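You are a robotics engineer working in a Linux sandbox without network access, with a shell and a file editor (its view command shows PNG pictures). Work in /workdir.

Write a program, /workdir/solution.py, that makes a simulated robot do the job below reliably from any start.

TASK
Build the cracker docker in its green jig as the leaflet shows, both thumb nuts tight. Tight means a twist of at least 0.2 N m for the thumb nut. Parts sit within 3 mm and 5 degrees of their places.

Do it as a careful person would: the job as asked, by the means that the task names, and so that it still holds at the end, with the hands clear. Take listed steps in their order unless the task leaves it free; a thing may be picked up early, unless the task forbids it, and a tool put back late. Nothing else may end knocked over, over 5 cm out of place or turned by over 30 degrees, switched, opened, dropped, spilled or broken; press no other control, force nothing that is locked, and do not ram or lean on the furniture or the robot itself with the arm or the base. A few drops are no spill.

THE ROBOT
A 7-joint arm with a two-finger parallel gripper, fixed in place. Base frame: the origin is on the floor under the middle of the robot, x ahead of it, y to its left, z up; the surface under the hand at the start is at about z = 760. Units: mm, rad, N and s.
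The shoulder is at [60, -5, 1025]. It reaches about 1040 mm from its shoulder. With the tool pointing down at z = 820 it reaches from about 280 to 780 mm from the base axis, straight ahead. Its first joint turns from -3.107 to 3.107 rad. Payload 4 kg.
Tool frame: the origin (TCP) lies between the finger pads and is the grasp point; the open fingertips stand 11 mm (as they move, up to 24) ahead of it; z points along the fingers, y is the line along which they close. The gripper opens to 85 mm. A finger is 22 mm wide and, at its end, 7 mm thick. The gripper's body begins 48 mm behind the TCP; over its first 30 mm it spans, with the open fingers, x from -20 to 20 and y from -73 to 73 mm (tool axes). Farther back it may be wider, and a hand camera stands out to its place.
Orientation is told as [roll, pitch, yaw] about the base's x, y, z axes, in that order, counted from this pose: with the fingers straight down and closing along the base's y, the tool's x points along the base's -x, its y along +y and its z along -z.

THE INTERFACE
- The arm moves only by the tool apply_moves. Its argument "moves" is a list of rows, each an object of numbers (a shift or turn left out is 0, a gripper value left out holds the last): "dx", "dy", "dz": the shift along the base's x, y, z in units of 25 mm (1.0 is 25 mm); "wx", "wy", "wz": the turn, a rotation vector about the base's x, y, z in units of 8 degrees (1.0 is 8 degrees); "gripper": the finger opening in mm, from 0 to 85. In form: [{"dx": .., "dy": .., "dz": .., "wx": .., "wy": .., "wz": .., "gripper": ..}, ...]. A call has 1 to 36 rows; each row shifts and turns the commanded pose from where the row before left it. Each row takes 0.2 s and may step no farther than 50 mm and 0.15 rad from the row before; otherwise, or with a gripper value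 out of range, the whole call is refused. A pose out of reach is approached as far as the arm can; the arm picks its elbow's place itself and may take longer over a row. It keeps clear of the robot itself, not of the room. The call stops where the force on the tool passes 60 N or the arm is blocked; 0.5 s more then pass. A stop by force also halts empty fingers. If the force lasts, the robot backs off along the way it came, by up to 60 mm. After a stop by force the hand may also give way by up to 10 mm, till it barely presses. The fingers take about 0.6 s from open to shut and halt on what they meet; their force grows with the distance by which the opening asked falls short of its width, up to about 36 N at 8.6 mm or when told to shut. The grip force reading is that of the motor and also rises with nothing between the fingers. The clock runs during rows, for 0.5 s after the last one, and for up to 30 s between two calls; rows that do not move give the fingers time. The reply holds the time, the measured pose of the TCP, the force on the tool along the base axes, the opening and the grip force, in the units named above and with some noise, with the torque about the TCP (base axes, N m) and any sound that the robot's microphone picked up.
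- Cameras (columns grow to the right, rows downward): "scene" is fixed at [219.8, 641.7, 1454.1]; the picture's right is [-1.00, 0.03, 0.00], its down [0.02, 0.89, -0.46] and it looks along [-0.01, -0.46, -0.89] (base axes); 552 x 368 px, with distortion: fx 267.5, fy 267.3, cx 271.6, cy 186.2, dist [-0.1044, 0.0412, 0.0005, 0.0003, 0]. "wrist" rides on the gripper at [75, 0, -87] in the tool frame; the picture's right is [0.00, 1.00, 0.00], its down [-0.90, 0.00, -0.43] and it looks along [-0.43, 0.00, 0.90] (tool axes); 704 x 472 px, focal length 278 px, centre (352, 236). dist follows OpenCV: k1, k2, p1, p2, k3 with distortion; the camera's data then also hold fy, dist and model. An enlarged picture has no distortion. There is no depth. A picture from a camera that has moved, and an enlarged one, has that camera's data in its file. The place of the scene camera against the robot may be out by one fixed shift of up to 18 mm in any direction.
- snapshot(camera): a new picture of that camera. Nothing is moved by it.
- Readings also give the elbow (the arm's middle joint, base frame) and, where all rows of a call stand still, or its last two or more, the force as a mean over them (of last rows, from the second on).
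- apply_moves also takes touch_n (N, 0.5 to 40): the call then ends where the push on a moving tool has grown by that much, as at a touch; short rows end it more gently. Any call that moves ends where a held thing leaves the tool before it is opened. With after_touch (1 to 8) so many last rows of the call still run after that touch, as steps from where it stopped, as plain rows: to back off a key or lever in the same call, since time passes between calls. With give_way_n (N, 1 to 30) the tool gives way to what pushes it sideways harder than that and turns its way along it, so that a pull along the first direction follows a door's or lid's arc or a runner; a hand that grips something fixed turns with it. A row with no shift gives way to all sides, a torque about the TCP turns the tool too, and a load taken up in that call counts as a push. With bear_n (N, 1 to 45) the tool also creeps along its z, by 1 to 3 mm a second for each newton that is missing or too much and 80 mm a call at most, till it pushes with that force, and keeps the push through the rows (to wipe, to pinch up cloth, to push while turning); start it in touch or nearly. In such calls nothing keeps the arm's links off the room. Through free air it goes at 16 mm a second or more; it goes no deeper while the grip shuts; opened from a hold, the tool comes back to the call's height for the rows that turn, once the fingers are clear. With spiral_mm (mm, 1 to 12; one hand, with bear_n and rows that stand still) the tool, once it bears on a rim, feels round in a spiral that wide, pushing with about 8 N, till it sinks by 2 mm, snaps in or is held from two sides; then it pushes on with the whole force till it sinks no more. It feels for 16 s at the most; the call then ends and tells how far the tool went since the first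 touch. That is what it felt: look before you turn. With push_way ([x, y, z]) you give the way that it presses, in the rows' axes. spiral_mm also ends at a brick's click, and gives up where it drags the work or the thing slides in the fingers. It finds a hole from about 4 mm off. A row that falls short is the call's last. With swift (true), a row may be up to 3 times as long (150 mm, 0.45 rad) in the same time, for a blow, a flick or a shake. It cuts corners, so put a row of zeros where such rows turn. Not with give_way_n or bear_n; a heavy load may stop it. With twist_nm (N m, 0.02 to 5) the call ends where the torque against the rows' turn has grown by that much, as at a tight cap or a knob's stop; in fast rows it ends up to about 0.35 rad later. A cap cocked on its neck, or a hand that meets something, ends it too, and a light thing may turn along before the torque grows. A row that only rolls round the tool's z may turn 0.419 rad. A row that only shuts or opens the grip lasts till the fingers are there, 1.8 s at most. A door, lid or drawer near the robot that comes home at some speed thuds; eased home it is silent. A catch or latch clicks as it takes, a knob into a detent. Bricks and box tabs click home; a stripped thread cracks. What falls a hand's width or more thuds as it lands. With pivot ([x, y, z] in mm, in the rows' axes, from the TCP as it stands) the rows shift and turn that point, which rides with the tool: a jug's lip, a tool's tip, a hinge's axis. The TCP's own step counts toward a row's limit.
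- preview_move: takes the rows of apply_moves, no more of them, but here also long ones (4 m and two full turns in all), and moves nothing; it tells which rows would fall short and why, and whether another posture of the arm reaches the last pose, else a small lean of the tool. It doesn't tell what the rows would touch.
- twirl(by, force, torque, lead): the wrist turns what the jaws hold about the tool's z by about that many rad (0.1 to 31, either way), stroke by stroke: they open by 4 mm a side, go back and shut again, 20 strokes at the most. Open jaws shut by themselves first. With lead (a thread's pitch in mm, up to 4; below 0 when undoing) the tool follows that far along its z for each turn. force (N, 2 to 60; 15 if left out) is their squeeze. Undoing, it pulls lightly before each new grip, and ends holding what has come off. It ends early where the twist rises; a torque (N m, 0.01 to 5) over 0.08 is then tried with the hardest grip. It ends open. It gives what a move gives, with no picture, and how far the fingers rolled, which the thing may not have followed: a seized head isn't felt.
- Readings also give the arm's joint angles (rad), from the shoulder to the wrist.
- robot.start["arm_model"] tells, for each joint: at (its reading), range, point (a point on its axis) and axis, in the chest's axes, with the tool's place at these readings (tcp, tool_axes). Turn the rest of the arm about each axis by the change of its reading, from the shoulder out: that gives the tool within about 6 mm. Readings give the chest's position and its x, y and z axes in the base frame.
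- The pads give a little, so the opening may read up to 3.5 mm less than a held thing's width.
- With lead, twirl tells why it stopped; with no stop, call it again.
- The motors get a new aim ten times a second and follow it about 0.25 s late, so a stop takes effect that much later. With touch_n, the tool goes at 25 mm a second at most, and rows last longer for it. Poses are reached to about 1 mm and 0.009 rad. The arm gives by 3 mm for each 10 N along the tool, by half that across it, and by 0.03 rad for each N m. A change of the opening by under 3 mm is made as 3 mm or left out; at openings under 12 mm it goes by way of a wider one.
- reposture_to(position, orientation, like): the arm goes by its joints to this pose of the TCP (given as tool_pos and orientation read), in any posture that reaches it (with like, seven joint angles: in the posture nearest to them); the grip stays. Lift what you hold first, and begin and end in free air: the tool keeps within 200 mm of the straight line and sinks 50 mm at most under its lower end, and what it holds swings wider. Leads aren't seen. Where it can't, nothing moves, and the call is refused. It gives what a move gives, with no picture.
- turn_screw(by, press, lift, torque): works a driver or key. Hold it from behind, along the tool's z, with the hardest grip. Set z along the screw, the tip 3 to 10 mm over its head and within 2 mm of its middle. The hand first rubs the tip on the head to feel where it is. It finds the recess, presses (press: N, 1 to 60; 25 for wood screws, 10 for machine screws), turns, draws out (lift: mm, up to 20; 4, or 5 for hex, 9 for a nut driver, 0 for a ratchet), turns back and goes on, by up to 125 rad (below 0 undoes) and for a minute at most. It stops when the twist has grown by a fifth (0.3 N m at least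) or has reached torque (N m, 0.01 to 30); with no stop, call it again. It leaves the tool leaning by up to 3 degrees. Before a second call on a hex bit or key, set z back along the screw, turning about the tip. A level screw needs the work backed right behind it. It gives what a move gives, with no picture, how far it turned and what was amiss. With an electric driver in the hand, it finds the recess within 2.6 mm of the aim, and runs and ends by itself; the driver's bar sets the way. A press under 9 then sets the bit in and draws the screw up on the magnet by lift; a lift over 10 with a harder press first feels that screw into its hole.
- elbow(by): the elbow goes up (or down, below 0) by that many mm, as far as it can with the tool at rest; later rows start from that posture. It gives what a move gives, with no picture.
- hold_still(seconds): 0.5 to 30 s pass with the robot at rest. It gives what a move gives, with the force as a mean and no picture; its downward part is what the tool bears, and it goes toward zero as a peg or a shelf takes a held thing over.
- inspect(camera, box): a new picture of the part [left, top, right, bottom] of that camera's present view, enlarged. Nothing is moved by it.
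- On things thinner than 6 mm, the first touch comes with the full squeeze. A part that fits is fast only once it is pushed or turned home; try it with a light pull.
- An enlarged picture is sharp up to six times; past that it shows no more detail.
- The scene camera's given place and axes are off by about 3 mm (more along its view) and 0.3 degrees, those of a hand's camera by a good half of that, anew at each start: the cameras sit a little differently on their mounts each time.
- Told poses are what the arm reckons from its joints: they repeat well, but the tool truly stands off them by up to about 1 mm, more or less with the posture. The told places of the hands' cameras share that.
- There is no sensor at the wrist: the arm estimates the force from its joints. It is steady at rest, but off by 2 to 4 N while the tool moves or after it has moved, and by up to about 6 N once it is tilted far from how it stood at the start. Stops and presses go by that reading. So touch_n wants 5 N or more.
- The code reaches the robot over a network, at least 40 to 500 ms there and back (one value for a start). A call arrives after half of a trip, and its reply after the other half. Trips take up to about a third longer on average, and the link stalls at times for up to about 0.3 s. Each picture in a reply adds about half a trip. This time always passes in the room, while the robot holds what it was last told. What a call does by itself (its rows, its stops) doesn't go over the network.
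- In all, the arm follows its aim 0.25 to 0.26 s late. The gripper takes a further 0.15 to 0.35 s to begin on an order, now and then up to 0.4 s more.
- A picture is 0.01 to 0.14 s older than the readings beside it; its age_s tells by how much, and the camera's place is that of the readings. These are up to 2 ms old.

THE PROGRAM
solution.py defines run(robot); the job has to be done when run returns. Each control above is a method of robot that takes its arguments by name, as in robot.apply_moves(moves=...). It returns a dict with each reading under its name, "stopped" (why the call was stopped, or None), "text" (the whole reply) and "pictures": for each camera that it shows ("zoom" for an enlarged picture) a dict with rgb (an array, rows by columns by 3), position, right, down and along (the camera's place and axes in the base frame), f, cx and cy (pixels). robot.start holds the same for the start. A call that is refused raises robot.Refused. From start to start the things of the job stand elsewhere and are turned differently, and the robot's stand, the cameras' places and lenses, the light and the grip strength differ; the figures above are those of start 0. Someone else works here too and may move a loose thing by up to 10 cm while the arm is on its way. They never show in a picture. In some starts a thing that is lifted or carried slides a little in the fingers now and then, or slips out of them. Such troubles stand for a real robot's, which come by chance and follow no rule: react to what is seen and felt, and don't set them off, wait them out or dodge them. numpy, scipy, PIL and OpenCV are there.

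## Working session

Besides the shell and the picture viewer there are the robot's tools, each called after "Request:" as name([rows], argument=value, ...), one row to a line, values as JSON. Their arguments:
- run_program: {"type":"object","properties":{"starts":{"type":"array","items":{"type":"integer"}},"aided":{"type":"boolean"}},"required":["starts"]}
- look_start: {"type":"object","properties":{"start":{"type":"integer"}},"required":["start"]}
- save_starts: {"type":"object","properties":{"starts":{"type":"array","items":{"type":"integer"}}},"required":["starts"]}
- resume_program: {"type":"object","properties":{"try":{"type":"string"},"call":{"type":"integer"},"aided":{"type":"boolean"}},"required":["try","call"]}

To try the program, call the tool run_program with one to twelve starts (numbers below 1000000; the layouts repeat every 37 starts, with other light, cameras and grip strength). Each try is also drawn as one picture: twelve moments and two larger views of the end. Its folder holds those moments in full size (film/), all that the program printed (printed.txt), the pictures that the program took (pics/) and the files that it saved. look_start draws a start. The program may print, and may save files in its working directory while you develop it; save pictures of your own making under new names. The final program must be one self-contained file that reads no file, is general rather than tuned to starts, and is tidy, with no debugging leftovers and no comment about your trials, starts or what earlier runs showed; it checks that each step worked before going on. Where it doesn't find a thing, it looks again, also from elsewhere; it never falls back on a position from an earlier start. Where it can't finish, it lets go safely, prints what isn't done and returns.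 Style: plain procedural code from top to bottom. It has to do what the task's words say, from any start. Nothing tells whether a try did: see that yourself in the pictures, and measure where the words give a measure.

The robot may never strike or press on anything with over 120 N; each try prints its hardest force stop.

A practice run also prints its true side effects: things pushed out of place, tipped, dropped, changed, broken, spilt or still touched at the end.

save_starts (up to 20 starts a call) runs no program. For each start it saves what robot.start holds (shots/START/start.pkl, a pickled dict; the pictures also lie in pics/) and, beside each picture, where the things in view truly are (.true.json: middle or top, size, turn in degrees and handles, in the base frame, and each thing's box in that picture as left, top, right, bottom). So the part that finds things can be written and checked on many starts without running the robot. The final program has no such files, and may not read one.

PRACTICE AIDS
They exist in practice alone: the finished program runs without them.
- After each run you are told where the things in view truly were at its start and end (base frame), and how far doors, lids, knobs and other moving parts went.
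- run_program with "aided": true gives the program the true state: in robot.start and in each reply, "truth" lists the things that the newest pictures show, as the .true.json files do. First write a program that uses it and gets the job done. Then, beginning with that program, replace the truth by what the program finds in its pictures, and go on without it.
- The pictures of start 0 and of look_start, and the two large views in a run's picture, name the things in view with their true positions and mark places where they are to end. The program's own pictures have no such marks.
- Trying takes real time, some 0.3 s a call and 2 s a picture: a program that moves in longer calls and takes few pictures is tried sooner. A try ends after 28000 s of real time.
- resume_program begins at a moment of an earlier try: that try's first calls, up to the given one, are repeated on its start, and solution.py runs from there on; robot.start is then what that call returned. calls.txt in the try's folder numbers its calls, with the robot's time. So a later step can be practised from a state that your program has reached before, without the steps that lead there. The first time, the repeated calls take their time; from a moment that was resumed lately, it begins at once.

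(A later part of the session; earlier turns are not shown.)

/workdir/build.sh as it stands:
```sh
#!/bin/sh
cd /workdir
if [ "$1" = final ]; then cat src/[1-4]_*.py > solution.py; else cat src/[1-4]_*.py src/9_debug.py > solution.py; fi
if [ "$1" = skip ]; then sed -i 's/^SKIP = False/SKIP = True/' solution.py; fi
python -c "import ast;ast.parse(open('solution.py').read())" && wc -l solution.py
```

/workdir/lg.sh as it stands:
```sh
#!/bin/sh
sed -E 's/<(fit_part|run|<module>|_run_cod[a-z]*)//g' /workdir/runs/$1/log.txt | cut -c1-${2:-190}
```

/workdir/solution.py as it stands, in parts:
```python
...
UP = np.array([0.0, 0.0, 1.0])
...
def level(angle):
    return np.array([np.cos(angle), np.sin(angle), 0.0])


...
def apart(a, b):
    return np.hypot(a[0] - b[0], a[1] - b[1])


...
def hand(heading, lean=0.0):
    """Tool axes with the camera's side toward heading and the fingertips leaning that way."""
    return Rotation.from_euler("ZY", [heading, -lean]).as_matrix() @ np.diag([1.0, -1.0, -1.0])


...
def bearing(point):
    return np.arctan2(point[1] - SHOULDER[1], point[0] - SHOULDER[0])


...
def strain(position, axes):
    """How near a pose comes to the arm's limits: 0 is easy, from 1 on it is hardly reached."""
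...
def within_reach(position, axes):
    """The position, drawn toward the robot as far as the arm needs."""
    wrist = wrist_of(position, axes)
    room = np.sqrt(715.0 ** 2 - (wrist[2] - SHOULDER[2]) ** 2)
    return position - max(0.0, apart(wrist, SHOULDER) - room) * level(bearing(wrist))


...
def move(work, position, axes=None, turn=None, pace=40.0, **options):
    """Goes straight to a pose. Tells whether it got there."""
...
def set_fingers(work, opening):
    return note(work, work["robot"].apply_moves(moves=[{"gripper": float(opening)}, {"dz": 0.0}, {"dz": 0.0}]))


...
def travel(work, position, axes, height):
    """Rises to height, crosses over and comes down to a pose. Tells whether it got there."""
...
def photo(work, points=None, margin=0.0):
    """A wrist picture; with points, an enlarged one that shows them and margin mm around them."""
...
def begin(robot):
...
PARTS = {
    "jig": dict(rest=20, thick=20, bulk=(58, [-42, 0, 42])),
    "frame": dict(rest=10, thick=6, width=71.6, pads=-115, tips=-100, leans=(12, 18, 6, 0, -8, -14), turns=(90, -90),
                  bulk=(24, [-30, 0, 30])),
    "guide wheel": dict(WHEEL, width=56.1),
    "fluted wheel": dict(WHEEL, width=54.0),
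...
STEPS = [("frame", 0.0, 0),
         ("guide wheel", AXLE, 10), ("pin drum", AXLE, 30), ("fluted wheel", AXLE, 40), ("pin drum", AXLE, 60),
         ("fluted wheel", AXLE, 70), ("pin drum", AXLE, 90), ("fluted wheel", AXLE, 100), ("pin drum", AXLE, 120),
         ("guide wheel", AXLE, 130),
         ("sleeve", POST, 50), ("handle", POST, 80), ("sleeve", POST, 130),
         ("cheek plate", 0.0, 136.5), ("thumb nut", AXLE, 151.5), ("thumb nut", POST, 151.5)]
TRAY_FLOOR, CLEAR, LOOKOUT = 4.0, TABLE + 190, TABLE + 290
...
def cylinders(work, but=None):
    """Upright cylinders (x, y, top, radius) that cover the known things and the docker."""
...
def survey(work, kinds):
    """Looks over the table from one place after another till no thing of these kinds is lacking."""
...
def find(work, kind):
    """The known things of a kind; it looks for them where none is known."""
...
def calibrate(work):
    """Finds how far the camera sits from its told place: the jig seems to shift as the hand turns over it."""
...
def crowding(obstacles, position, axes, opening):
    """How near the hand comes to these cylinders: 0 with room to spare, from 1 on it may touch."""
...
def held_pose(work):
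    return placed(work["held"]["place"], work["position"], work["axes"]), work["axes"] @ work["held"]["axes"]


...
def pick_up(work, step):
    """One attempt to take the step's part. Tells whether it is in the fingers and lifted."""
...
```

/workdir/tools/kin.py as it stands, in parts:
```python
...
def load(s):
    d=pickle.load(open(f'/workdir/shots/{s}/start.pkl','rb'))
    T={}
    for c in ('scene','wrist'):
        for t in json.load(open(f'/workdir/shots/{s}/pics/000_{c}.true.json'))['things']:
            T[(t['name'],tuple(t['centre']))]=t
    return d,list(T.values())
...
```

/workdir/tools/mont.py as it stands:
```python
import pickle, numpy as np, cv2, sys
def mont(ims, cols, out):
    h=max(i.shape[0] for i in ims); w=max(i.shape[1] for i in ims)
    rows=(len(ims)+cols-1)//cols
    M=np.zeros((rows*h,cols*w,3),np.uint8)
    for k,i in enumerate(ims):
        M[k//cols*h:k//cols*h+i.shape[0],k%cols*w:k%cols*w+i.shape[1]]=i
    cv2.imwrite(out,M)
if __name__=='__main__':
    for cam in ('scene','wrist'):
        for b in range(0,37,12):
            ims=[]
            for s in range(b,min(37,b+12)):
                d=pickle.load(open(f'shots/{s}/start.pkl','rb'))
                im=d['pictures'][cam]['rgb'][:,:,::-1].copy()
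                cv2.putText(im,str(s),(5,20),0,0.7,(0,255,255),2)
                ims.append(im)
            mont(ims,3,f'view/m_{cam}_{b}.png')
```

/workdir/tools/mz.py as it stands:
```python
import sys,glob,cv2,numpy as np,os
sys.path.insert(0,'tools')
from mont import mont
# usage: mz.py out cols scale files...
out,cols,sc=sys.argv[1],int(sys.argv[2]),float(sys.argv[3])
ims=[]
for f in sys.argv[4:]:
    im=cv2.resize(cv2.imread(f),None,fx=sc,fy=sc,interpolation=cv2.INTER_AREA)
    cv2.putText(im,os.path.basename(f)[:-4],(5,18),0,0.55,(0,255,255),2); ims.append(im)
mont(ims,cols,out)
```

View /workdir/view/a.png

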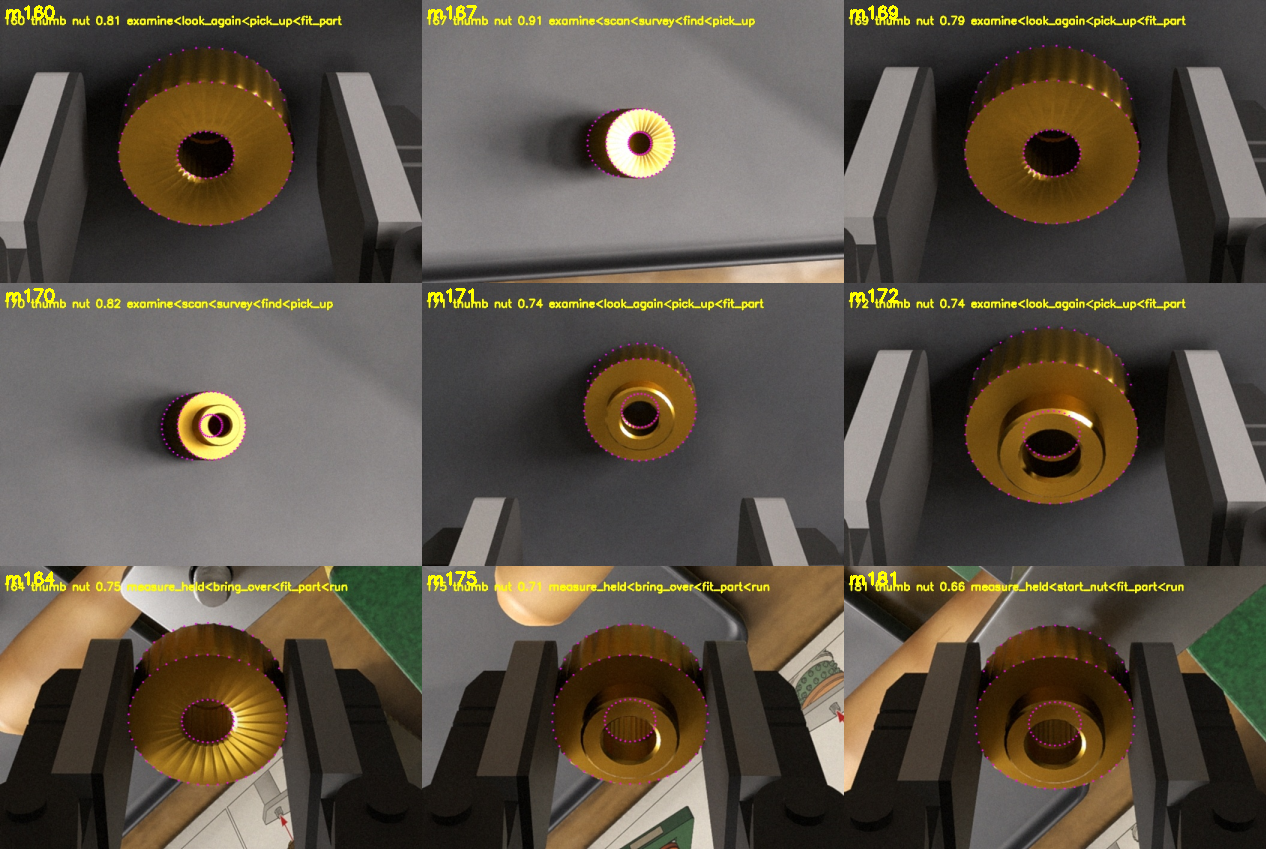

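```bash
cd /workdir && R=runs/018_start3; python tools/mz.py view/a.png 2 0.8 $R/m104.jpg $R/m106.jpg $R/m107.jpg runs/018_start1/$(./lg.sh 018_start1 | grep "is_seated handle" | grep -o "m[0-9][0-9][0-9]").jpg; for d in runs/01[78]*; do r=$(basename $d); ./lg.sh $r | grep -B1 "is_seated handle" | cut -c1-110 | tr '\n' ' ' | sed -E 's/ +/ /g'; echo; done
```

```text
 653.5 ! ['stopped in row 3: it sank and bears again, or is held from two sides; the commanded pose is now t 660.2 m100 is_seated handle 0.84 [408.7 430.7 858. ] d [ 0.5 -0.4 -1.8] rot [-0.2 0.3 -0.1] 
 608.1 lower 94.4 got 94.3 mouth [-0.1 0.4 -0. ] F [-0.3, 0.0, -0.5] op 30.0 614.4 m096 is_seated handle 0.80 [534.2 341.9 859.5] d [ 0.3 -0.4 -0.7] rot [-0. 0.4 -0.1] 
 540.4 lower 93.2 got 93.1 mouth [-0.3 0.1 -0. ] F [2.2, -0.2, 0.0] op 30.0 545.7 m098 is_seated handle 0.77 [345.9 380.6 859. ] d [ 0. 0.5 -1.1] rot [0. 0.3 0. ] 
 563.7 lower 93.8 got 94.0 mouth [-0.1 -0. -0. ] F [1.5, -0.3, 0.3] op 30.1 569.4 m100 is_seated handle 0.81 [435.1 372.1 859.3] d [ 0.1 0. -0.6] rot [0.2 0.4 0.2] 
 556.5 lower 92.4 got 92.9 mouth [-0.4 0.9 -0. ] F [3.3, -1.9, 1.6] op 30.1 562.0 m101 is_seated handle 0.82 [472.8 372.8 857.8] d [ 0. -1.1 -2.6] rot [-0.5 0.3 -0.4] 
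 652.0 lower 93.5 got 93.2 mouth [-1.5 0.8 -0. ] F [2.7, -2.1, 2.5] op 29.9 658.3 m101 is_seated handle 0.85 [473.1 404.4 858.5] d [ 1. 0.3 -2.5] rot [-0.4 0.1 -0.3] 
 580.1 lower 92.3 got 92.9 mouth [-1.7 0.7 -0. ] F [1.6, -1.6, -0.1] op 30.0 585.8 m106 is_seated handle 0.81 [396.3 329.2 860.1] d [ 0.1 -0.1 -0. ] rot [-0.1 0.6 -0.1] 
 649.8 lower 92.7 got 91.6 mouth [ 0.3 0.8 -0. ] F [3.0, 0.6, -1.4] op 29.9 655.7 m140 is_seated handle 0.81 [522.7 395. 858.5] d [-0.3 0.3 -1.5] rot [-0. 0.4 -0. ] 
 558.0 lower 93.4 got 93.0 mouth [ 0.4 0.7 -0. ] F [1.0, 3.0, -1.4] op 30.0 563.9 m097 is_seated handle 0.79 [509.6 386.6 858.4] d [ 0.2 -0.6 -1.7] rot [0. 0.2 0.1] 
 724.1 lower 93.3 got 92.6 mouth [ 0.2 0.1 -0. ] F [-1.1, 1.0, 1.0] op 30.0 730.5 m126 is_seated handle 0.87 [414.1 411.7 858.5] d [-0.7 -0.7 -0.8] rot [0.1 0.6 0. ] 
 571.9 lower 93.3 got 92.9 mouth [ 0.7 -0.1 -0. ] F [0.7, -0.6, -1.8] op 30.0 577.4 m123 is_seated handle 0.82 [651.3 60.5 858.6] d [-0.3 1.3 -1.7] rot [-0. 0.3 0.1] 
 606.6 lower 95.1 got 95.9 mouth [-0.8 0.4 -0. ] F [0.3, -0.9, -0.1] op 30.0 612.2 m106 is_seated handle 0.80 [523. 398. 858.4] d [ 0.2 0.6 -1.9] rot [-0. 0.4 0.3] 
 554.5 lower 94.5 got 94.5 mouth [ 0.3 0.5 -0. ] F [-0.8, -0.6, 0.2] op 30.0 559.8 m106 is_seated handle 0.85 [418.6 361.1 859.3] d [ 0. 0.3 -1.3] rot [-0.2 0.3 -0.2] 
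 543.8 lower 93.9 got 94.1 mouth [-0.2 0.4 -0. ] F [-0.7, 1.4, 1.0] op 30.0 549.1 m120 is_seated handle 0.78 [382.3 432.8 858.8] d [ 0.4 -0.3 -1.2] rot [0.1 0.5 0.1] 
 503.3 lower 94.2 got 94.7 mouth [-0.2 0.6 -0. ] F [1.4, -0.1, 0.3] op 30.0 508.5 m102 is_seated handle 0.81 [523.1 327. 858.6] d [-0.6 -0.2 -1.3] rot [0.1 0.4 0. ] 
 619.4 lower 93.6 got 92.9 mouth [ 1. 0.1 -0. ] F [1.8, -0.9, 0.0] op 29.9 625.0 m102 is_seated handle 0.82 [401.6 343.1 859.1] d [ 1.3 -0.5 -1. ] rot [-0.1 0.4 0.1] 
 755.6 lower 94.4 got 93.6 mouth [ 0.2 -0.8 -0. ] F [0.2, 2.9, -0.8] op 29.9 762.1 m104 is_seated handle 0.87 [452.1 324.4 859.1] d [ 0.5 -0.5 -0.7] rot [ 0. 0.6 -0.3] 
 616.8 lower 92.6 got 92.3 mouth [ 0.4 0.6 -0. ] F [0.7, -0.8, -1.6] op 30.0 622.9 m106 is_seated handle 0.85 [437.1 374.8 860.1] d [-0. 0.9 -0.2] rot [-0.1 0.7 -0. ] 
 528.2 lower 94.3 got 94.2 mouth [-0.2 -0.2 -0. ] F [3.0, -1.0, 0.3] op 29.9 533.6 m112 is_seated handle 0.82 [388.2 327.2 859.6] d [ 0.7 0.1 -0.5] rot [-0.1 0.4 -0.1] 
 572.7 lower 94.2 got 94.4 mouth [ 0.9 0.1 -0. ] F [2.3, -0.6, 1.4] op 30.1 578.2 m107 is_seated handle 0.75 [391.1 296.4 862.9] d [-0.3 -3.3 2.4] rot [ 0.3 -0.3 0.6] 
 518.4 lower 94.5 got 93.8 mouth [-0.7 -0.1 -0. ] F [1.7, 0.6, -0.5] op 30.0 524.1 m099 is_seated handle 0.78 [417.4 270.3 858.9] d [ 0.5 -0.3 -1.1] rot [-0. 0.6 -0.1] 
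 549.2 lower 94.0 got 94.2 mouth [-0.1 -0. -0. ] F [-1.4, -0.1, 1.5] op 30.1 554.8 m109 is_seated handle 0.83 [451.4 395.6 858.7] d [-0.9 -0.4 -1.2] rot [0. 0.3 0. ] 
 575.4 lower 94.0 got 93.3 mouth [ 0.4 0.2 -0. ] F [0.0, -1.2, 1.5] op 30.0 580.7 m099 is_seated handle 0.81 [321.8 401.4 858.1] d [-0.2 0.8 -1.9] rot [-0.1 0.3 -0.1] 
 529.8 lower 94.2 got 94.1 mouth [-0.2 -0.2 -0. ] F [0.1, 0.5, 0.3] op 30.0 535.0 m105 is_seated handle 0.82 [452.4 398. 858.6] d [ 0.1 0.7 -1.8] rot [-0.1 0.4 0. ] 
```

View /workdir/view/a.png

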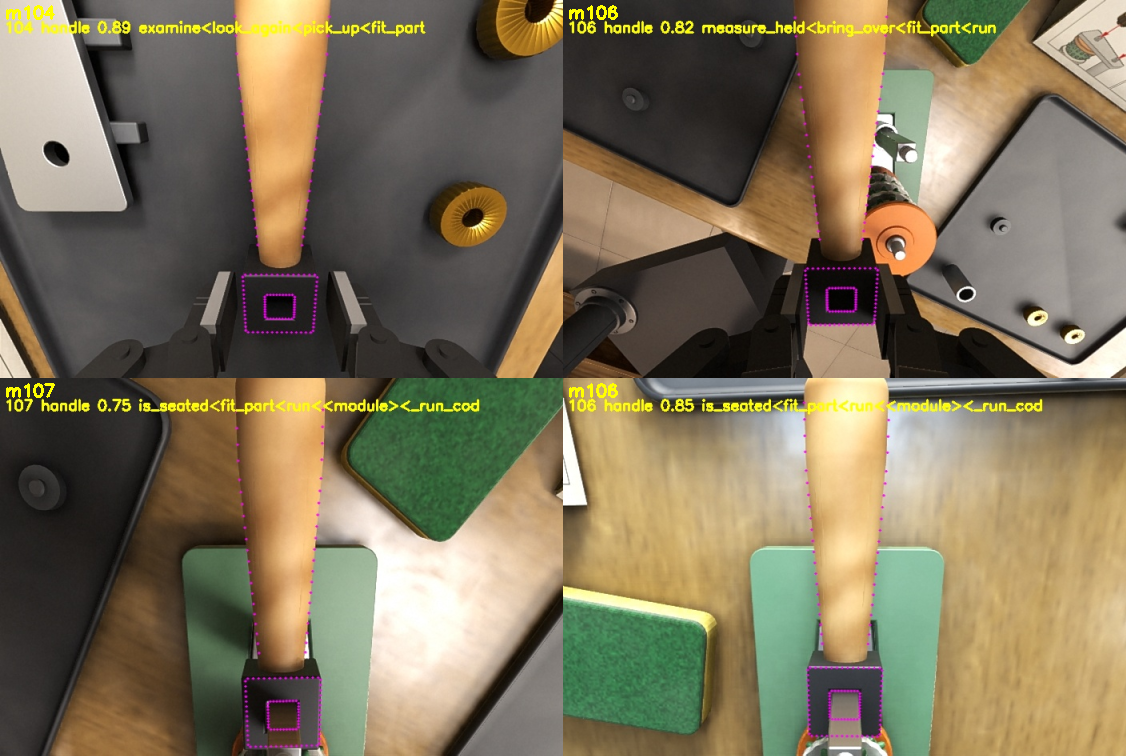

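```bash
cd /workdir && ./lg.sh 018_start12 170 | awk '$1>312 && $1<353'; echo; ./lg.sh 018_start12 170 | awk '$1>168 && $1<215'; echo; ./lg.sh 018_start15 140 | grep -A2 TOUCH | cut -c1-140 | head -32; ./lg.sh 018_start6 400 | grep blocked
```

```text
 315.3   m070 measure_site<bring_over studs 0.93 [384.7 317.7 924.8] d [-0.   0.1 -0.1] rot [0.  0.  0.1]
 315.3   m071 measure_held<bring_over fluted wheel 0.72 [321.5 247.7 961.3] d [-0.1 -3.2  1.3] rot [-0.  -1.4 -0. ]
 318.6   bring_over True op 51.3 q [0.546, 0.188, 0.096, 2.128, -0.74, 0.635, 1.485] elbow z 1437.8
 320.0   lower 158.0 got 157.9 mouth [-0.7  0.4 -0. ] F [-2.5, -1.2, 0.5] op 51.3
 321.5   lower 143.0 got 142.7 mouth [ 0.9 -0.1 -0. ] F [-1.4, -1.5, 0.1] op 51.3
 322.7   ! ['stopped in row 2: TOUCH; the commanded pose now lies on the '] [368.6 287.6 925.5] op 51.3 F [-1.4, -1.3, 0.7]
 322.7   lower 69.0 got 140.3 mouth [-0.7  0.  -0. ] F [-1.4, -1.3, 0.7] op 51.3
 345.2   lower 69.0 got 70.1 mouth [ 2.8  1.4 -0. ] F [7.5, -0.5, 8.3] op 51.3
 349.5   move failed [366.2 286.7 870.4] err [-7.7 -2.1 -5.2] [0.419, 0.38, -0.079, 2.286, -1.218, 0.367, 1.997] F [1.9, -0.9, 0.7]
 352.1   m072 is_seated fluted wheel 0.69 [369.  291.1 849.6] d [-0.1 -1.  -0.2] rot [-0. -0.  0.]
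 352.1 STEP 6 ('pin drum', -30.0, 90) [147.3 523.1 784. ] lean 30 turn 20 side 1 heading 41 real 837

 171.1   m054 measure_site<bring_over studs 0.96 [384.8 318.1 924.9] d [-0.1  0.6 -0.4] rot [-0.   0.  -0.5]
 171.1   m055 measure_held<bring_over pin drum 0.41 [320.1 253.4 969.6] d [-1.2  2.8 -0.2] rot [ 0.   0.1 -0. ]
 171.1   m056 measure_held<bring_over pin drum 0.81 [321.4 248.9 957.6] d [  0.   -1.7 -12.1] rot [-0.  -7.6 -0. ]
 174.5   bring_over True op 46.5 q [-0.178, 0.286, -0.887, 1.965, -0.052, 0.693, 0.754] elbow z 1430.1
 176.0   lower 168.0 got 167.7 mouth [-0.1 -0.5 -0. ] F [0.2, -2.2, -1.0] op 46.5
 177.5   lower 153.0 got 154.0 mouth [ 0.3 -0.  -0. ] F [-1.8, -1.2, 2.3] op 46.5
 178.6   ! ['stopped in row 2: TOUCH; the commanded pose now lies on the '] [368.1 290.2 952.4] op 46.5 F [-0.7, -0.4, 2.3]
 178.6   lower 83.2 got 153.7 mouth [ 0.3 -0.1 -0. ] F [-0.7, -0.4, 2.3] op 46.5
 197.1   m057 is_seated pin drum 0.66 [369.7 291.2 809.4] d [ 0.3 -1.3 -0.5] rot [-0.  0. -0.]
 197.1 STEP 3 ('fluted wheel', -30.0, 40) [223.8 593.2 783. ] lean 30 turn 20 side 1 heading 35 real 375
 205.5   m058 examine<look_again<pick_up fluted wheel 0.81 [221.9 596.9 783.3] d [-2.   3.8  0.3] rot [ 0. -0. -0.]
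 210.3   m059 examine<look_again<pick_up fluted wheel 0.79 [221.8 597.2 783.2] d [-0.   0.2  0.2] rot [0. 0. 0.]

 182.7   ! ['stopped in row 3: TOUCH; the commanded pose now lies on the '] [404.7 371.1 926.2] op 54.4 F [0.2, 1.0, 1.1]
 182.7   lower 36.7 got 139.5 mouth [-0.1 -0.3 -0. ] F [0.2, 1.0, 1.1] op 54.4
 197.8   lower 36.7 got 36.8 mouth [-0.  -0.6 -0. ] F [0.7, 2.1, 2.4] op 54.0
--
 244.0   ! ['stopped in row 3: TOUCH; the commanded pose now lies on the '] [404.2 370.2 937.3] op 47.5 F [-0.9, 1.4, 1.2]
 244.0   lower 35.8 got 149.7 mouth [ 0.   0.4 -0. ] F [-0.9, 1.4, 1.2] op 47.5
 259.2   lower 35.8 got 35.0 mouth [ 0.6 -2.6 -0. ] F [0.7, 0.4, 2.0] op 47.2
--
 352.4   ! ['stopped in row 3: TOUCH; the commanded pose now lies on the '] [404.3 370.9 936.7] op 48.2 F [-0.1, 0.9, 1.1]
 352.4   lower 59.0 got 149.3 mouth [-0.2 -0.1 -0. ] F [-0.1, 0.9, 1.1] op 48.2
 367.3   lower 59.0 got 59.1 mouth [-0.4 -2.5 -0. ] F [-0.3, 1.3, 2.3] op 48.2
--
 413.8   ! ['stopped in row 3: TOUCH; the commanded pose now lies on the '] [404.1 372.  926.5] op 51.5 F [0.4, 2.0, 1.9]
 413.8   lower 69.0 got 139.7 mouth [ 0.1 -0.2 -0. ] F [0.4, 2.0, 1.9] op 51.5
 422.2   ! ['stopped in row 3: it sank and bears again, or is held from t'] [404.2 374.2 855. ] op 51.5 F [-0.8, 1.7, 3.2]
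--
 517.6   ! ['stopped in row 3: TOUCH; the commanded pose now lies on the '] [404.6 371.1 926.5] op 53.6 F [-0.3, 1.5, 1.7]
 517.6   lower 99.0 got 139.4 mouth [-0.5  0.1 -0. ] F [-0.3, 1.5, 1.7] op 53.6
 544.8   m084 is_seated fluted wheel 0.72 [409.6 367.8 878.7] d [ 0.4  0.5 -1.8] rot [-0.  0. -0.]
--
 582.6   ! ['stopped in row 3: TOUCH; the commanded pose now lies on the '] [405.4 371.1 936.8] op 47.9 F [0.0, 2.0, 0.2]
 582.6   lower 119.0 got 149.2 mouth [-0.7 -0.1 -0. ] F [0.0, 2.0, 0.2] op 47.9
 609.2   m089 is_seated pin drum 0.76 [409.5 367.3 898.3] d [ 0.2 -0.4 -2.4] rot [-0. -0.  0.]
--
 645.8   ! ['stopped in row 4: TOUCH; the commanded pose now lies on the '] [404.5 371.5 926.7] op 53.3 F [0.5, 1.9, 0.5]
 645.8   lower 129.0 got 139.6 mouth [-0.5 -0.1 -0. ] F [0.5, 1.9, 0.5] op 53.3
 670.6   m094 is_seated guide wheel 0.92 [409.  368.2 907.6] d [-0.   0.6 -2.9] rot [-0.1  0.2 -0. ]
 114.7   ! ["stopped in row 13: the arm was blocked (arm near the robot's"] [186.7 555.7 965.3] op 54.2 F [-3.5, -0.2, -0.5]
```

```bash
cd /workdir && python - <<'E'
import json,glob
f=sorted(glob.glob('shots/0/pics/*.true.json'))
print(f)
d=json.load(open(f[0]))
L=d if isinstance(d,list) else d.get('things',d)
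for t in L[:3]+L[-4:]: print(t)
E
ls runs/017_start28/pics | tail -5; cat runs/017_start28/pics/$(ls runs/017_start28/pics | grep json | tail -1) | tr -d ' \n' | cut -c1-600; echo; cat tools/ortho.py | head -20
```

```text
['shots/0/pics/000_scene.true.json', 'shots/0/pics/000_wrist.true.json']
{'name': 'docker jig', 'centre': [467.0, 382.0, 770.0], 'size': [170.0, 100.0, 20.0], 'yaw': -45.0, 'tilt': 0, 'foot_top_z': [760.0, 780.0], 'box': [149, 187, 215, 253]}
{'name': 'docker frame', 'centre': [653.0, 269.0, 839.0], 'size': [100.0, 46.0, 151.0], 'yaw': -45.0, 'tilt': 0, 'foot_top_z': [764.0, 915.0], 'box': [90, 146, 141, 199]}
{'name': 'guide wheel', 'centre': [87.0, 618.0, 778.0], 'size': [56.0, 53.0, 10.0], 'yaw': -45.0, 'tilt': 0, 'foot_top_z': [773.0, 783.0], 'box': [320, 297, 345, 323]}
{'name': 'spacer sleeve', 'centre': [560.0, 129.0, 789.0], 'size': [22.0, 21.0, 50.0], 'yaw': -45.0, 'tilt': 0, 'foot_top_z': [764.0, 814.0], 'box': [155, 132, 167, 148]}
{'name': 'docker handle', 'centre': [682.0, 120.0, 779.0], 'size': [134.0, 30.0, 30.0], 'yaw': -45.0, 'tilt': 0, 'foot_top_z': [764.0, 794.0], 'box': [112, 126, 143, 158]}
{'name': 'cheek plate', 'centre': [766.0, 156.0, 776.0], 'size': [100.0, 46.0, 6.0], 'yaw': -45.0, 'tilt': 0, 'foot_top_z': [773.0, 779.0], 'box': [87, 140, 112, 165]}
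{'name': 'thumb nut', 'centre': [613.0, 76.0, 771.0], 'size': [27.0, 26.0, 15.0], 'yaw': -45.0, 'tilt': 0, 'foot_top_z': [764.0, 779.0], 'box': [145, 126, 154, 134]}
545_zoom.png
546_zoom.json
546_zoom.png
550_zoom.json
550_zoom.png
{"position":[448.1,401.2,1044.6],"right":[0.0838,0.9965,-0.0024],"down":[0.9137,-0.0758,0.3992],"along":[0.3976,-0.0357,-0.9168],"f":1288.3,"cx":357.1,"cy":20.9,"age_s":0.133}

import json,cv2,numpy as np,sys
sys.path.insert(0,'/workdir/tools')
from mont import mont
def loadpic(f):
    j=json.load(open(f[:-3]+'json')); j={k:(np.array(v,float) if isinstance(v,list) else v) for k,v in j.items()}
    j['rgb']=cv2.imread(f)[:,:,::-1].copy(); return j
def proj(pic,P):
    d=np.asarray(P,float)-pic['position']; z=d@pic['along']
    return np.stack([pic['cx']+pic['f']*(d@pic['right'])/z,pic['cy']+pic['f']*(d@pic['down'])/z],-1)
def back(pic,uv,z):
    uv=np.asarray(uv,float)
    d=pic['along']+((uv[...,:1]-pic['cx'])*pic['right']+(uv[...,1:]-pic['cy'])*pic['down'])/pic['f']
    return pic['position']+d*((z-pic['position'][2])/d[...,2:])
def ortho(pic,C,yaw,hw,hh,res,grid=0):
    a=np.arange(-hw,hw,1/res); b=np.arange(hh,-hh,-1/res); A,B=np.meshgrid(a,b)
    u=np.array([np.cos(yaw),np.sin(yaw),0]); v=np.array([-u[1],u[0],0])
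    uv=proj(pic,np.array(C)+A[...,None]*u+B[...,None]*v).astype(np.float32)
    im=cv2.remap(pic['rgb'],uv[...,0]-.5,uv[...,1]-.5,cv2.INTER_LINEAR)[:,:,::-1].copy()
    if grid:
        o=im.copy()
```

```bash
cd /workdir && cat > src/8_drop.py <<'E'


import pickle
def run(robot):
    work = begin(robot)
    rng = np.random.default_rng(int(abs(work["position"][0] * 10)))
    survey(work, list(PARTS)); calibrate(work)
    work["site"] = dict(find(work, "jig")[0])
    shots = []
    def truth():
        r = robot.snapshot(camera="wrist"); return r["truth"]
    order = [14, 14, 10, 10, 2, 2, 1, 3, 13, 11, 0]
    names = {"sleeve": "spacer sleeve", "handle": "docker handle", "frame": "docker frame"}
    for i in order:
        step = STEPS[i]; kind = step[0]
        try:
            if not any(t["kind"] == kind for t in work["things"]) or not pick_up(work, step):
                print(kind, "not picked"); work["held"] = None; continue
        except RuntimeError as e:
            print(e); continue
        h = rng.choice([55, 95, 135]); p0 = held_pose(work)[0]
        rot = Rotation.from_rotvec(rng.normal(0, 0.08, 3) * (1, 1, 0)).as_matrix()
        move(work, work["position"] + (h - 55) * UP + np.r_[rng.normal(0, 4, 2), 0], rot @ work["axes"])
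        set_fingers(work, 85); work["held"] = None
        way = bearing(p0)
        over = np.r_[p0[:2] - 20 * level(way)[:2], 985]
        travel(work, within_reach(over, hand(way, 0.44)), hand(way, 0.44), 985)
        T = [t for t in truth() if t["name"] == names.get(kind, kind)]
        if not T:
            print(kind, h, "out of view"); continue
        t = min(T, key=lambda t: apart(t["centre"], p0)); c = np.array(t["centre"], float)
        print(kind, h, "moved %.0f" % apart(c, p0), "tilt", t["tilt"], t["foot_top_z"])
        m = 95 if kind in ("frame", "handle") else 60 if kind == "cheek plate" else 40
        shots.append(dict(kind=kind, view="wide", truth=t, pic=photo(work)))
        if t["tilt"] > 3:
            shots.append(dict(kind=kind, view="far", truth=t, pic=photo(work, c[None], m)))
            for lean, dh in ((0.0, 0.0), (0.9, 0.4), (-0.45, 2.2)):
                axes = hand(bearing(c) + dh, lean); pos = c + (75 + 60 * (kind == "frame")) * UP
                if strain(pos, axes) < 0.5 and crowding(cylinders(work), pos, axes, 85) < 0.1 and travel(work, pos, axes, 970):
                    shots.append(dict(kind=kind, view="hover", truth=t, pic=photo(work, c[None], m)))
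    pickle.dump(shots, open("drops.pkl", "wb"))
    move(work, within_reach(np.r_[work["position"][:2], LOOKOUT - 30], work["axes"]))
E
./build.sh && cat src/8_drop.py >> solution.py
```

```text
955 solution.py
```

Request:
run_program(starts=[0,1,4,6,11,18], aided=true)

```text
start 0: the program ran to its end; ended at 406 s after 262 calls; force stops 0; side effects: none; picture: runs/019_start0/film.png
truly, at the start (base frame, mm): docker jig middle [467.0, 382.0, 770.0], turned -45.0 degrees; docker frame middle [653.0, 269.0, 839.0], turned -45.0 degrees; guide wheel middle [87.0, 618.0, 778.0], turned -45.0 degrees; pin drum middle [144.0, 560.0, 774.0], turned -45.0 degrees; fluted wheel middle [202.0, 502.0, 778.0], turned -45.0 degrees; pin drum middle [260.0, 444.0, 774.0], turned -45.0 degrees; fluted wheel middle [218.0, 634.0, 778.0], turned -45.0 degrees; pin drum middle [160.0, 692.0, 774.0], turned -45.0 degrees; fluted wheel middle [578.0, 224.0, 778.0], turned -45.0 degrees; pin drum middle [276.0, 575.0, 774.0], turned -45.0 degrees; guide wheel middle [334.0, 517.0, 778.0], turned -45.0 degrees; spacer sleeve middle [514.0, 175.0, 789.0], turned -45.0 degrees; spacer sleeve middle [560.0, 129.0, 789.0], turned -45.0 degrees; docker handle middle [682.0, 120.0, 779.0], turned -45.0 degrees; cheek plate middle [766.0, 156.0, 776.0], turned -45.0 degrees; thumb nut middle [613.0, 76.0, 771.0], turned -45.0 degrees
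truly, at the end (base frame, mm): docker jig middle [467.0, 382.0, 770.0], turned -45.0 degrees; docker frame middle [654.0, 279.0, 839.0], turned -48.0 degrees; guide wheel middle [70.0, 625.0, 776.0], turned -51.0 degrees; pin drum middle [144.0, 560.0, 774.0], turned -45.0 degrees; fluted wheel middle [202.0, 502.0, 778.0], turned -45.0 degrees; pin drum middle [260.0, 444.0, 774.0], turned -45.0 degrees; fluted wheel middle [217.0, 632.0, 778.0], turned -44.0 degrees; pin drum middle [157.0, 691.0, 774.0], turned -47.0 degrees; fluted wheel middle [580.0, 225.0, 778.0], turned -50.0 degrees; pin drum middle [273.0, 574.0, 774.0], turned -39.0 degrees; guide wheel middle [334.0, 517.0, 778.0], turned -45.0 degrees; spacer sleeve middle [531.0, 211.0, 774.0], turned -22.0 degrees; spacer sleeve middle [564.0, 121.0, 789.0], turned -52.0 degrees; docker handle middle [676.0, 135.0, 779.0], turned -49.0 degrees; cheek plate middle [768.0, 159.0, 776.0], turned -45.0 degrees; thumb nut middle [611.0, 76.0, 771.0], turned -45.0 degrees
thumb nut 135 moved 70 tilt 0 [764.0, 779.0]
thumb nut 95 moved 1 tilt 0 [764.0, 779.0]
sleeve 55 moved 9 tilt 0 [764.0, 814.0]
sleeve 135 moved 41 tilt 90 [760.0, 789.0]
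pin drum 55 moved 5 tilt 0 [764.0, 784.0]
pin drum 55 moved 4 tilt 0 [764.0, 784.0]
guide wheel 135 moved 20 tilt 20 [760.0, 793.0]
fluted wheel 55 moved 2 tilt 0 [773.0, 783.0]
cheek plate 55 moved 7 tilt 0 [773.0, 779.0]
handle 135 moved 39 tilt 0 [764.0, 794.0]
frame 95 moved 12 tilt 0 [764.0, 915.0]

start 1: the program ran to its end; ended at 476 s after 275 calls; force stops 0; side effects: none; picture: runs/019_start1/film.png
truly, at the start (base frame, mm): docker jig middle [396.0, 382.0, 770.0], turned -45.0 degrees; docker frame middle [598.0, 257.0, 839.0], turned -43.0 degrees; guide wheel middle [17.0, 644.0, 778.0], turned -50.0 degrees; pin drum middle [70.0, 581.0, 774.0], turned -50.0 degrees; fluted wheel middle [123.0, 518.0, 778.0], turned -50.0 degrees; pin drum middle [176.0, 456.0, 774.0], turned -50.0 degrees; fluted wheel middle [149.0, 648.0, 778.0], turned -50.0 degrees; pin drum middle [96.0, 711.0, 774.0], turned -50.0 degrees; fluted wheel middle [524.0, 210.0, 778.0], turned -43.0 degrees; pin drum middle [202.0, 586.0, 774.0], turned -50.0 degrees; guide wheel middle [255.0, 523.0, 778.0], turned -50.0 degrees; spacer sleeve middle [462.0, 158.0, 789.0], turned -43.0 degrees; spacer sleeve middle [509.0, 114.0, 789.0], turned -43.0 degrees; docker handle middle [632.0, 109.0, 779.0], turned -43.0 degrees; cheek plate middle [715.0, 148.0, 776.0], turned -43.0 degrees; thumb nut middle [564.0, 63.0, 771.0], turned -43.0 degrees
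truly, at the end (base frame, mm): docker jig middle [396.0, 382.0, 770.0], turned -45.0 degrees; docker frame middle [665.0, 297.0, 819.0], turned -38.0 degrees; fluted wheel middle [123.0, 518.0, 778.0], turned -50.0 degrees; pin drum middle [176.0, 456.0, 774.0], turned -50.0 degrees; fluted wheel middle [524.0, 210.0, 778.0], turned -43.0 degrees; pin drum middle [201.0, 583.0, 774.0], turned -48.0 degrees; guide wheel middle [255.0, 523.0, 778.0], turned -50.0 degrees; spacer sleeve middle [485.0, 200.0, 774.0], turned -4.0 degrees; spacer sleeve middle [527.0, 74.0, 774.0], turned 26.0 degrees; docker handle middle [623.0, 113.0, 779.0], turned -43.0 degrees; cheek plate middle [709.0, 142.0, 776.0], turned -43.0 degrees; thumb nut middle [563.0, 93.0, 771.0], turned -44.0 degrees; thumb nut middle [581.0, 22.0, 771.0], turned -167.0 degrees; leaflet middle [790.0, 336.0, 893.0], turned -44.0 degrees; docker tray middle [599.0, 144.0, 769.0], turned -43.0 degrees; sponge middle [502.0, 453.0, 776.0]
thumb nut not picked
thumb nut 135 moved 94 tilt 0 [764.0, 779.0]
sleeve 55 moved 43 tilt 90 [761.0, 788.0]
sleeve 95 moved 48 tilt 90 [761.0, 788.0]
pin drum 55 moved 7 tilt 0 [764.0, 784.0]
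pin drum 55 moved 4 tilt 0 [764.0, 784.0]
guide wheel 135 moved 52 tilt 157 [762.0, 793.0]
fluted wheel 135 moved 64 tilt 180 [764.0, 774.0]
cheek plate 55 moved 10 tilt 0 [773.0, 779.0]
handle 135 moved 43 tilt 0 [764.0, 794.0]
frame 135 moved 77 tilt 58 [756.0, 882.0]

start 4: the program ran to its end; ended at 469 s after 282 calls; force stops 0; side effects: none; picture: runs/019_start4/film.png
truly, at the start (base frame, mm): docker jig middle [421.0, 301.0, 770.0], turned -98.0 degrees; docker frame middle [618.0, 233.0, 839.0], turned -45.0 degrees; guide wheel middle [53.0, 610.0, 778.0], turned -47.0 degrees; pin drum middle [109.0, 550.0, 774.0], turned -47.0 degrees; fluted wheel middle [165.0, 490.0, 778.0], turned -47.0 degrees; pin drum middle [221.0, 430.0, 774.0], turned -47.0 degrees; fluted wheel middle [185.0, 621.0, 778.0], turned -47.0 degrees; pin drum middle [130.0, 681.0, 774.0], turned -47.0 degrees; fluted wheel middle [542.0, 189.0, 778.0], turned -45.0 degrees; pin drum middle [241.0, 561.0, 774.0], turned -47.0 degrees; guide wheel middle [297.0, 501.0, 778.0], turned -47.0 degrees; spacer sleeve middle [479.0, 139.0, 789.0], turned -45.0 degrees; spacer sleeve middle [525.0, 93.0, 789.0], turned -45.0 degrees; docker handle middle [647.0, 84.0, 779.0], turned -45.0 degrees; cheek plate middle [731.0, 120.0, 776.0], turned -45.0 degrees; thumb nut middle [578.0, 40.0, 771.0], turned -45.0 degrees
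truly, at the end (base frame, mm): docker jig middle [421.0, 301.0, 770.0], turned -98.0 degrees; docker frame middle [556.0, 141.0, 781.0], turned -33.0 degrees; guide wheel middle [52.0, 612.0, 778.0], turned -62.0 degrees; pin drum middle [109.0, 550.0, 774.0], turned -47.0 degrees; fluted wheel middle [165.0, 490.0, 778.0], turned -47.0 degrees; pin drum middle [221.0, 430.0, 774.0], turned -47.0 degrees; fluted wheel middle [172.0, 609.0, 775.0], turned -54.0 degrees; pin drum middle [137.0, 675.0, 774.0], turned -39.0 degrees; fluted wheel middle [544.0, 186.0, 779.0], turned -52.0 degrees; pin drum middle [244.0, 569.0, 774.0], turned -45.0 degrees; guide wheel middle [297.0, 501.0, 778.0], turned -47.0 degrees; spacer sleeve middle [466.0, 107.0, 781.0], turned -50.0 degrees; spacer sleeve middle [543.0, 108.0, 774.0], turned -27.0 degrees; docker handle middle [650.0, 88.0, 779.0], turned -42.0 degrees; cheek plate middle [731.0, 125.0, 776.0], turned -45.0 degrees; thumb nut middle [551.0, 33.0, 775.0], turned -45.0 degrees
thumb nut 55 moved 71 tilt 0 [764.0, 779.0]
thumb nut 135 moved 28 tilt 44 [757.0, 793.0]
sleeve 55 moved 42 tilt 90 [764.0, 785.0]
sleeve 95 moved 34 tilt 75 [760.0, 801.0]
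pin drum 95 moved 10 tilt 0 [764.0, 784.0]
pin drum 95 moved 8 tilt 0 [764.0, 784.0]
guide wheel 55 moved 3 tilt 0 [773.0, 783.0]
fluted wheel 55 moved 19 tilt 21 [762.0, 789.0]
cheek plate 95 moved 9 tilt 0 [773.0, 779.0]
handle 135 moved 48 tilt 0 [764.0, 794.0]
frame 135 moved 111 tilt 95 [744.0, 819.0]

start 6: the program ran to its end; ended at 439 s after 250 calls; force stops 0; side effects: none; picture: runs/019_start6/film.png
truly, at the start (base frame, mm): docker jig middle [431.0, 417.0, 770.0], turned -45.0 degrees; docker frame middle [618.0, 304.0, 839.0], turned -45.0 degrees; guide wheel middle [43.0, 658.0, 778.0], turned -37.0 degrees; pin drum middle [109.0, 608.0, 774.0], turned -37.0 degrees; fluted wheel middle [174.0, 559.0, 778.0], turned -37.0 degrees; pin drum middle [239.0, 509.0, 774.0], turned -37.0 degrees; fluted wheel middle [172.0, 691.0, 778.0], turned -37.0 degrees; pin drum middle [106.0, 741.0, 774.0], turned -37.0 degrees; fluted wheel middle [542.0, 260.0, 778.0], turned -45.0 degrees; pin drum middle [237.0, 642.0, 774.0], turned -37.0 degrees; guide wheel middle [302.0, 592.0, 778.0], turned -37.0 degrees; spacer sleeve middle [479.0, 210.0, 789.0], turned -45.0 degrees; spacer sleeve middle [525.0, 164.0, 789.0], turned -45.0 degrees; docker handle middle [647.0, 155.0, 779.0], turned -45.0 degrees; cheek plate middle [731.0, 191.0, 776.0], turned -45.0 degrees; thumb nut middle [578.0, 111.0, 771.0], turned -45.0 degrees
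truly, at the end (base frame, mm): docker jig middle [431.0, 417.0, 770.0], turned -45.0 degrees; docker frame middle [613.0, 284.0, 839.0], turned -48.0 degrees; guide wheel middle [29.0, 662.0, 778.0], turned -34.0 degrees; pin drum middle [109.0, 608.0, 774.0], turned -37.0 degrees; fluted wheel middle [174.0, 559.0, 778.0], turned -37.0 degrees; pin drum middle [239.0, 509.0, 774.0], turned -37.0 degrees; fluted wheel middle [145.0, 673.0, 771.0], turned -103.0 degrees; pin drum middle [102.0, 743.0, 774.0], turned -35.0 degrees; fluted wheel middle [542.0, 260.0, 778.0], turned -45.0 degrees; pin drum middle [228.0, 589.0, 774.0], turned -35.0 degrees; guide wheel middle [302.0, 592.0, 778.0], turned -37.0 degrees; spacer sleeve middle [525.0, 190.0, 774.0], turned -110.0 degrees; spacer sleeve middle [528.0, 160.0, 789.0], turned -58.0 degrees; docker handle middle [645.0, 163.0, 779.0], turned -45.0 degrees; cheek plate middle [730.0, 191.0, 776.0], turned -45.0 degrees; thumb nut middle [570.0, 115.0, 771.0], turned -48.0 degrees
thumb nut 55 moved 70 tilt 0 [764.0, 779.0]
thumb nut 55 moved 8 tilt 0 [764.0, 779.0]
sleeve 55 moved 50 tilt 90 [761.0, 788.0]
sleeve 55 moved 5 tilt 0 [764.0, 814.0]
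pin drum 95 moved 4 tilt 0 [764.0, 784.0]
pin drum not picked
guide wheel 55 moved 15 tilt 24 [759.0, 797.0]
fluted wheel 135 moved 32 tilt 11 [759.0, 783.0]
cheek plate 55 moved 4 tilt 0 [773.0, 779.0]
handle 55 moved 46 tilt 0 [764.0, 794.0]
frame 55 moved 19 tilt 0 [764.0, 915.0]

start 11: the program ran to its end; ended at 472 s after 283 calls; force stops 0; side effects: none; picture: runs/019_start11/film.png
truly, at the start (base frame, mm): docker jig middle [502.0, 346.0, 770.0], turned -45.0 degrees; docker frame middle [687.0, 240.0, 839.0], turned -46.0 degrees; guide wheel middle [120.0, 587.0, 778.0], turned -38.0 degrees; pin drum middle [185.0, 536.0, 774.0], turned -38.0 degrees; fluted wheel middle [249.0, 486.0, 778.0], turned -38.0 degrees; pin drum middle [314.0, 436.0, 774.0], turned -38.0 degrees; fluted wheel middle [249.0, 619.0, 778.0], turned -38.0 degrees; pin drum middle [184.0, 669.0, 774.0], turned -38.0 degrees; fluted wheel middle [610.0, 197.0, 778.0], turned -46.0 degrees; pin drum middle [313.0, 568.0, 774.0], turned -38.0 degrees; guide wheel middle [378.0, 518.0, 778.0], turned -38.0 degrees; spacer sleeve middle [546.0, 149.0, 789.0], turned -46.0 degrees; spacer sleeve middle [591.0, 102.0, 789.0], turned -46.0 degrees; docker handle middle [713.0, 90.0, 779.0], turned -46.0 degrees; cheek plate middle [798.0, 125.0, 776.0], turned -46.0 degrees; thumb nut middle [643.0, 48.0, 771.0], turned -46.0 degrees
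truly, at the end (base frame, mm): docker jig middle [502.0, 346.0, 770.0], turned -45.0 degrees; docker frame middle [633.0, 140.0, 777.0], turned -36.0 degrees; guide wheel middle [120.0, 587.0, 778.0], turned -38.0 degrees; pin drum middle [185.0, 536.0, 774.0], turned -38.0 degrees; fluted wheel middle [249.0, 486.0, 778.0], turned -38.0 degrees; pin drum middle [314.0, 436.0, 774.0], turned -38.0 degrees; fluted wheel middle [280.0, 637.0, 771.0], turned -40.0 degrees; pin drum middle [180.0, 665.0, 774.0], turned -44.0 degrees; fluted wheel middle [616.0, 192.0, 779.0], turned -48.0 degrees; pin drum middle [318.0, 569.0, 774.0], turned -44.0 degrees; guide wheel middle [369.0, 512.0, 779.0], turned -30.0 degrees; spacer sleeve middle [548.0, 144.0, 789.0], turned -62.0 degrees; spacer sleeve middle [567.0, 85.0, 780.0], turned -90.0 degrees; docker handle middle [724.0, 82.0, 779.0], turned -44.0 degrees; cheek plate middle [802.0, 133.0, 776.0], turned -46.0 degrees; thumb nut middle [666.0, 41.0, 777.0], turned -112.0 degrees
thumb nut 95 moved 24 tilt 90 [760.0, 794.0]
thumb nut 55 moved 50 tilt 90 [760.0, 794.0]
sleeve 95 moved 7 tilt 0 [764.0, 814.0]
sleeve 95 moved 6 tilt 0 [764.0, 814.0]
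pin drum 55 moved 5 tilt 0 [764.0, 784.0]
pin drum 55 moved 5 tilt 0 [764.0, 784.0]
guide wheel 95 moved 11 tilt 28 [757.0, 801.0]
fluted wheel 95 moved 36 tilt 10 [760.0, 782.0]
cheek plate 135 moved 10 tilt 0 [773.0, 779.0]
handle 55 moved 57 tilt 0 [764.0, 794.0]
frame 135 moved 113 tilt 94 [744.0, 810.0]

start 18: the program ran to its end; ended at 473 s after 286 calls; force stops 0; side effects: none; picture: runs/019_start18/film.png
truly, at the start (base frame, mm): docker jig middle [366.0, 349.0, 770.0], turned -47.0 degrees; docker frame middle [591.0, 266.0, 839.0], turned -45.0 degrees; guide wheel middle [37.0, 628.0, 778.0], turned -47.0 degrees; pin drum middle [93.0, 568.0, 774.0], turned -47.0 degrees; fluted wheel middle [148.0, 508.0, 778.0], turned -47.0 degrees; pin drum middle [204.0, 447.0, 774.0], turned -47.0 degrees; fluted wheel middle [169.0, 639.0, 778.0], turned -47.0 degrees; pin drum middle [114.0, 699.0, 774.0], turned -47.0 degrees; fluted wheel middle [515.0, 221.0, 778.0], turned -45.0 degrees; pin drum middle [225.0, 578.0, 774.0], turned -47.0 degrees; guide wheel middle [280.0, 518.0, 778.0], turned -47.0 degrees; spacer sleeve middle [452.0, 172.0, 789.0], turned -45.0 degrees; spacer sleeve middle [498.0, 126.0, 789.0], turned -45.0 degrees; docker handle middle [620.0, 117.0, 779.0], turned -45.0 degrees; cheek plate middle [704.0, 153.0, 776.0], turned -45.0 degrees; thumb nut middle [551.0, 73.0, 771.0], turned -45.0 degrees
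truly, at the end (base frame, mm): docker jig middle [366.0, 349.0, 770.0], turned -47.0 degrees; docker frame middle [518.0, 181.0, 790.0], turned -47.0 degrees; guide wheel middle [35.0, 608.0, 776.0], turned -42.0 degrees; pin drum middle [93.0, 568.0, 774.0], turned -47.0 degrees; fluted wheel middle [148.0, 508.0, 778.0], turned -47.0 degrees; pin drum middle [204.0, 447.0, 774.0], turned -47.0 degrees; fluted wheel middle [151.0, 642.0, 775.0], turned -49.0 degrees; pin drum middle [116.0, 706.0, 774.0], turned -42.0 degrees; fluted wheel middle [516.0, 221.0, 779.0], turned -48.0 degrees; pin drum middle [224.0, 572.0, 774.0], turned -42.0 degrees; guide wheel middle [280.0, 518.0, 778.0], turned -47.0 degrees; spacer sleeve middle [463.0, 221.0, 774.0], turned 155.0 degrees; spacer sleeve middle [533.0, 123.0, 774.0], turned -94.0 degrees; docker handle middle [626.0, 126.0, 779.0], turned -53.0 degrees; cheek plate middle [701.0, 158.0, 776.0], turned -45.0 degrees; thumb nut middle [557.0, 70.0, 771.0], turned -44.0 degrees
thumb nut 55 moved 6 tilt 0 [764.0, 779.0]
thumb nut 95 moved 64 tilt 0 [764.0, 779.0]
sleeve 135 moved 50 tilt 90 [761.0, 788.0]
sleeve 135 moved 36 tilt 90 [760.0, 789.0]
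pin drum 95 moved 7 tilt 0 [764.0, 784.0]
pin drum 135 moved 7 tilt 0 [764.0, 784.0]
guide wheel 95 moved 21 tilt 18 [759.0, 793.0]
fluted wheel 55 moved 19 tilt 19 [758.0, 792.0]
cheek plate 95 moved 9 tilt 0 [773.0, 779.0]
handle 135 moved 51 tilt 0 [764.0, 794.0]
frame 95 moved 112 tilt 84 [755.0, 825.0]
```

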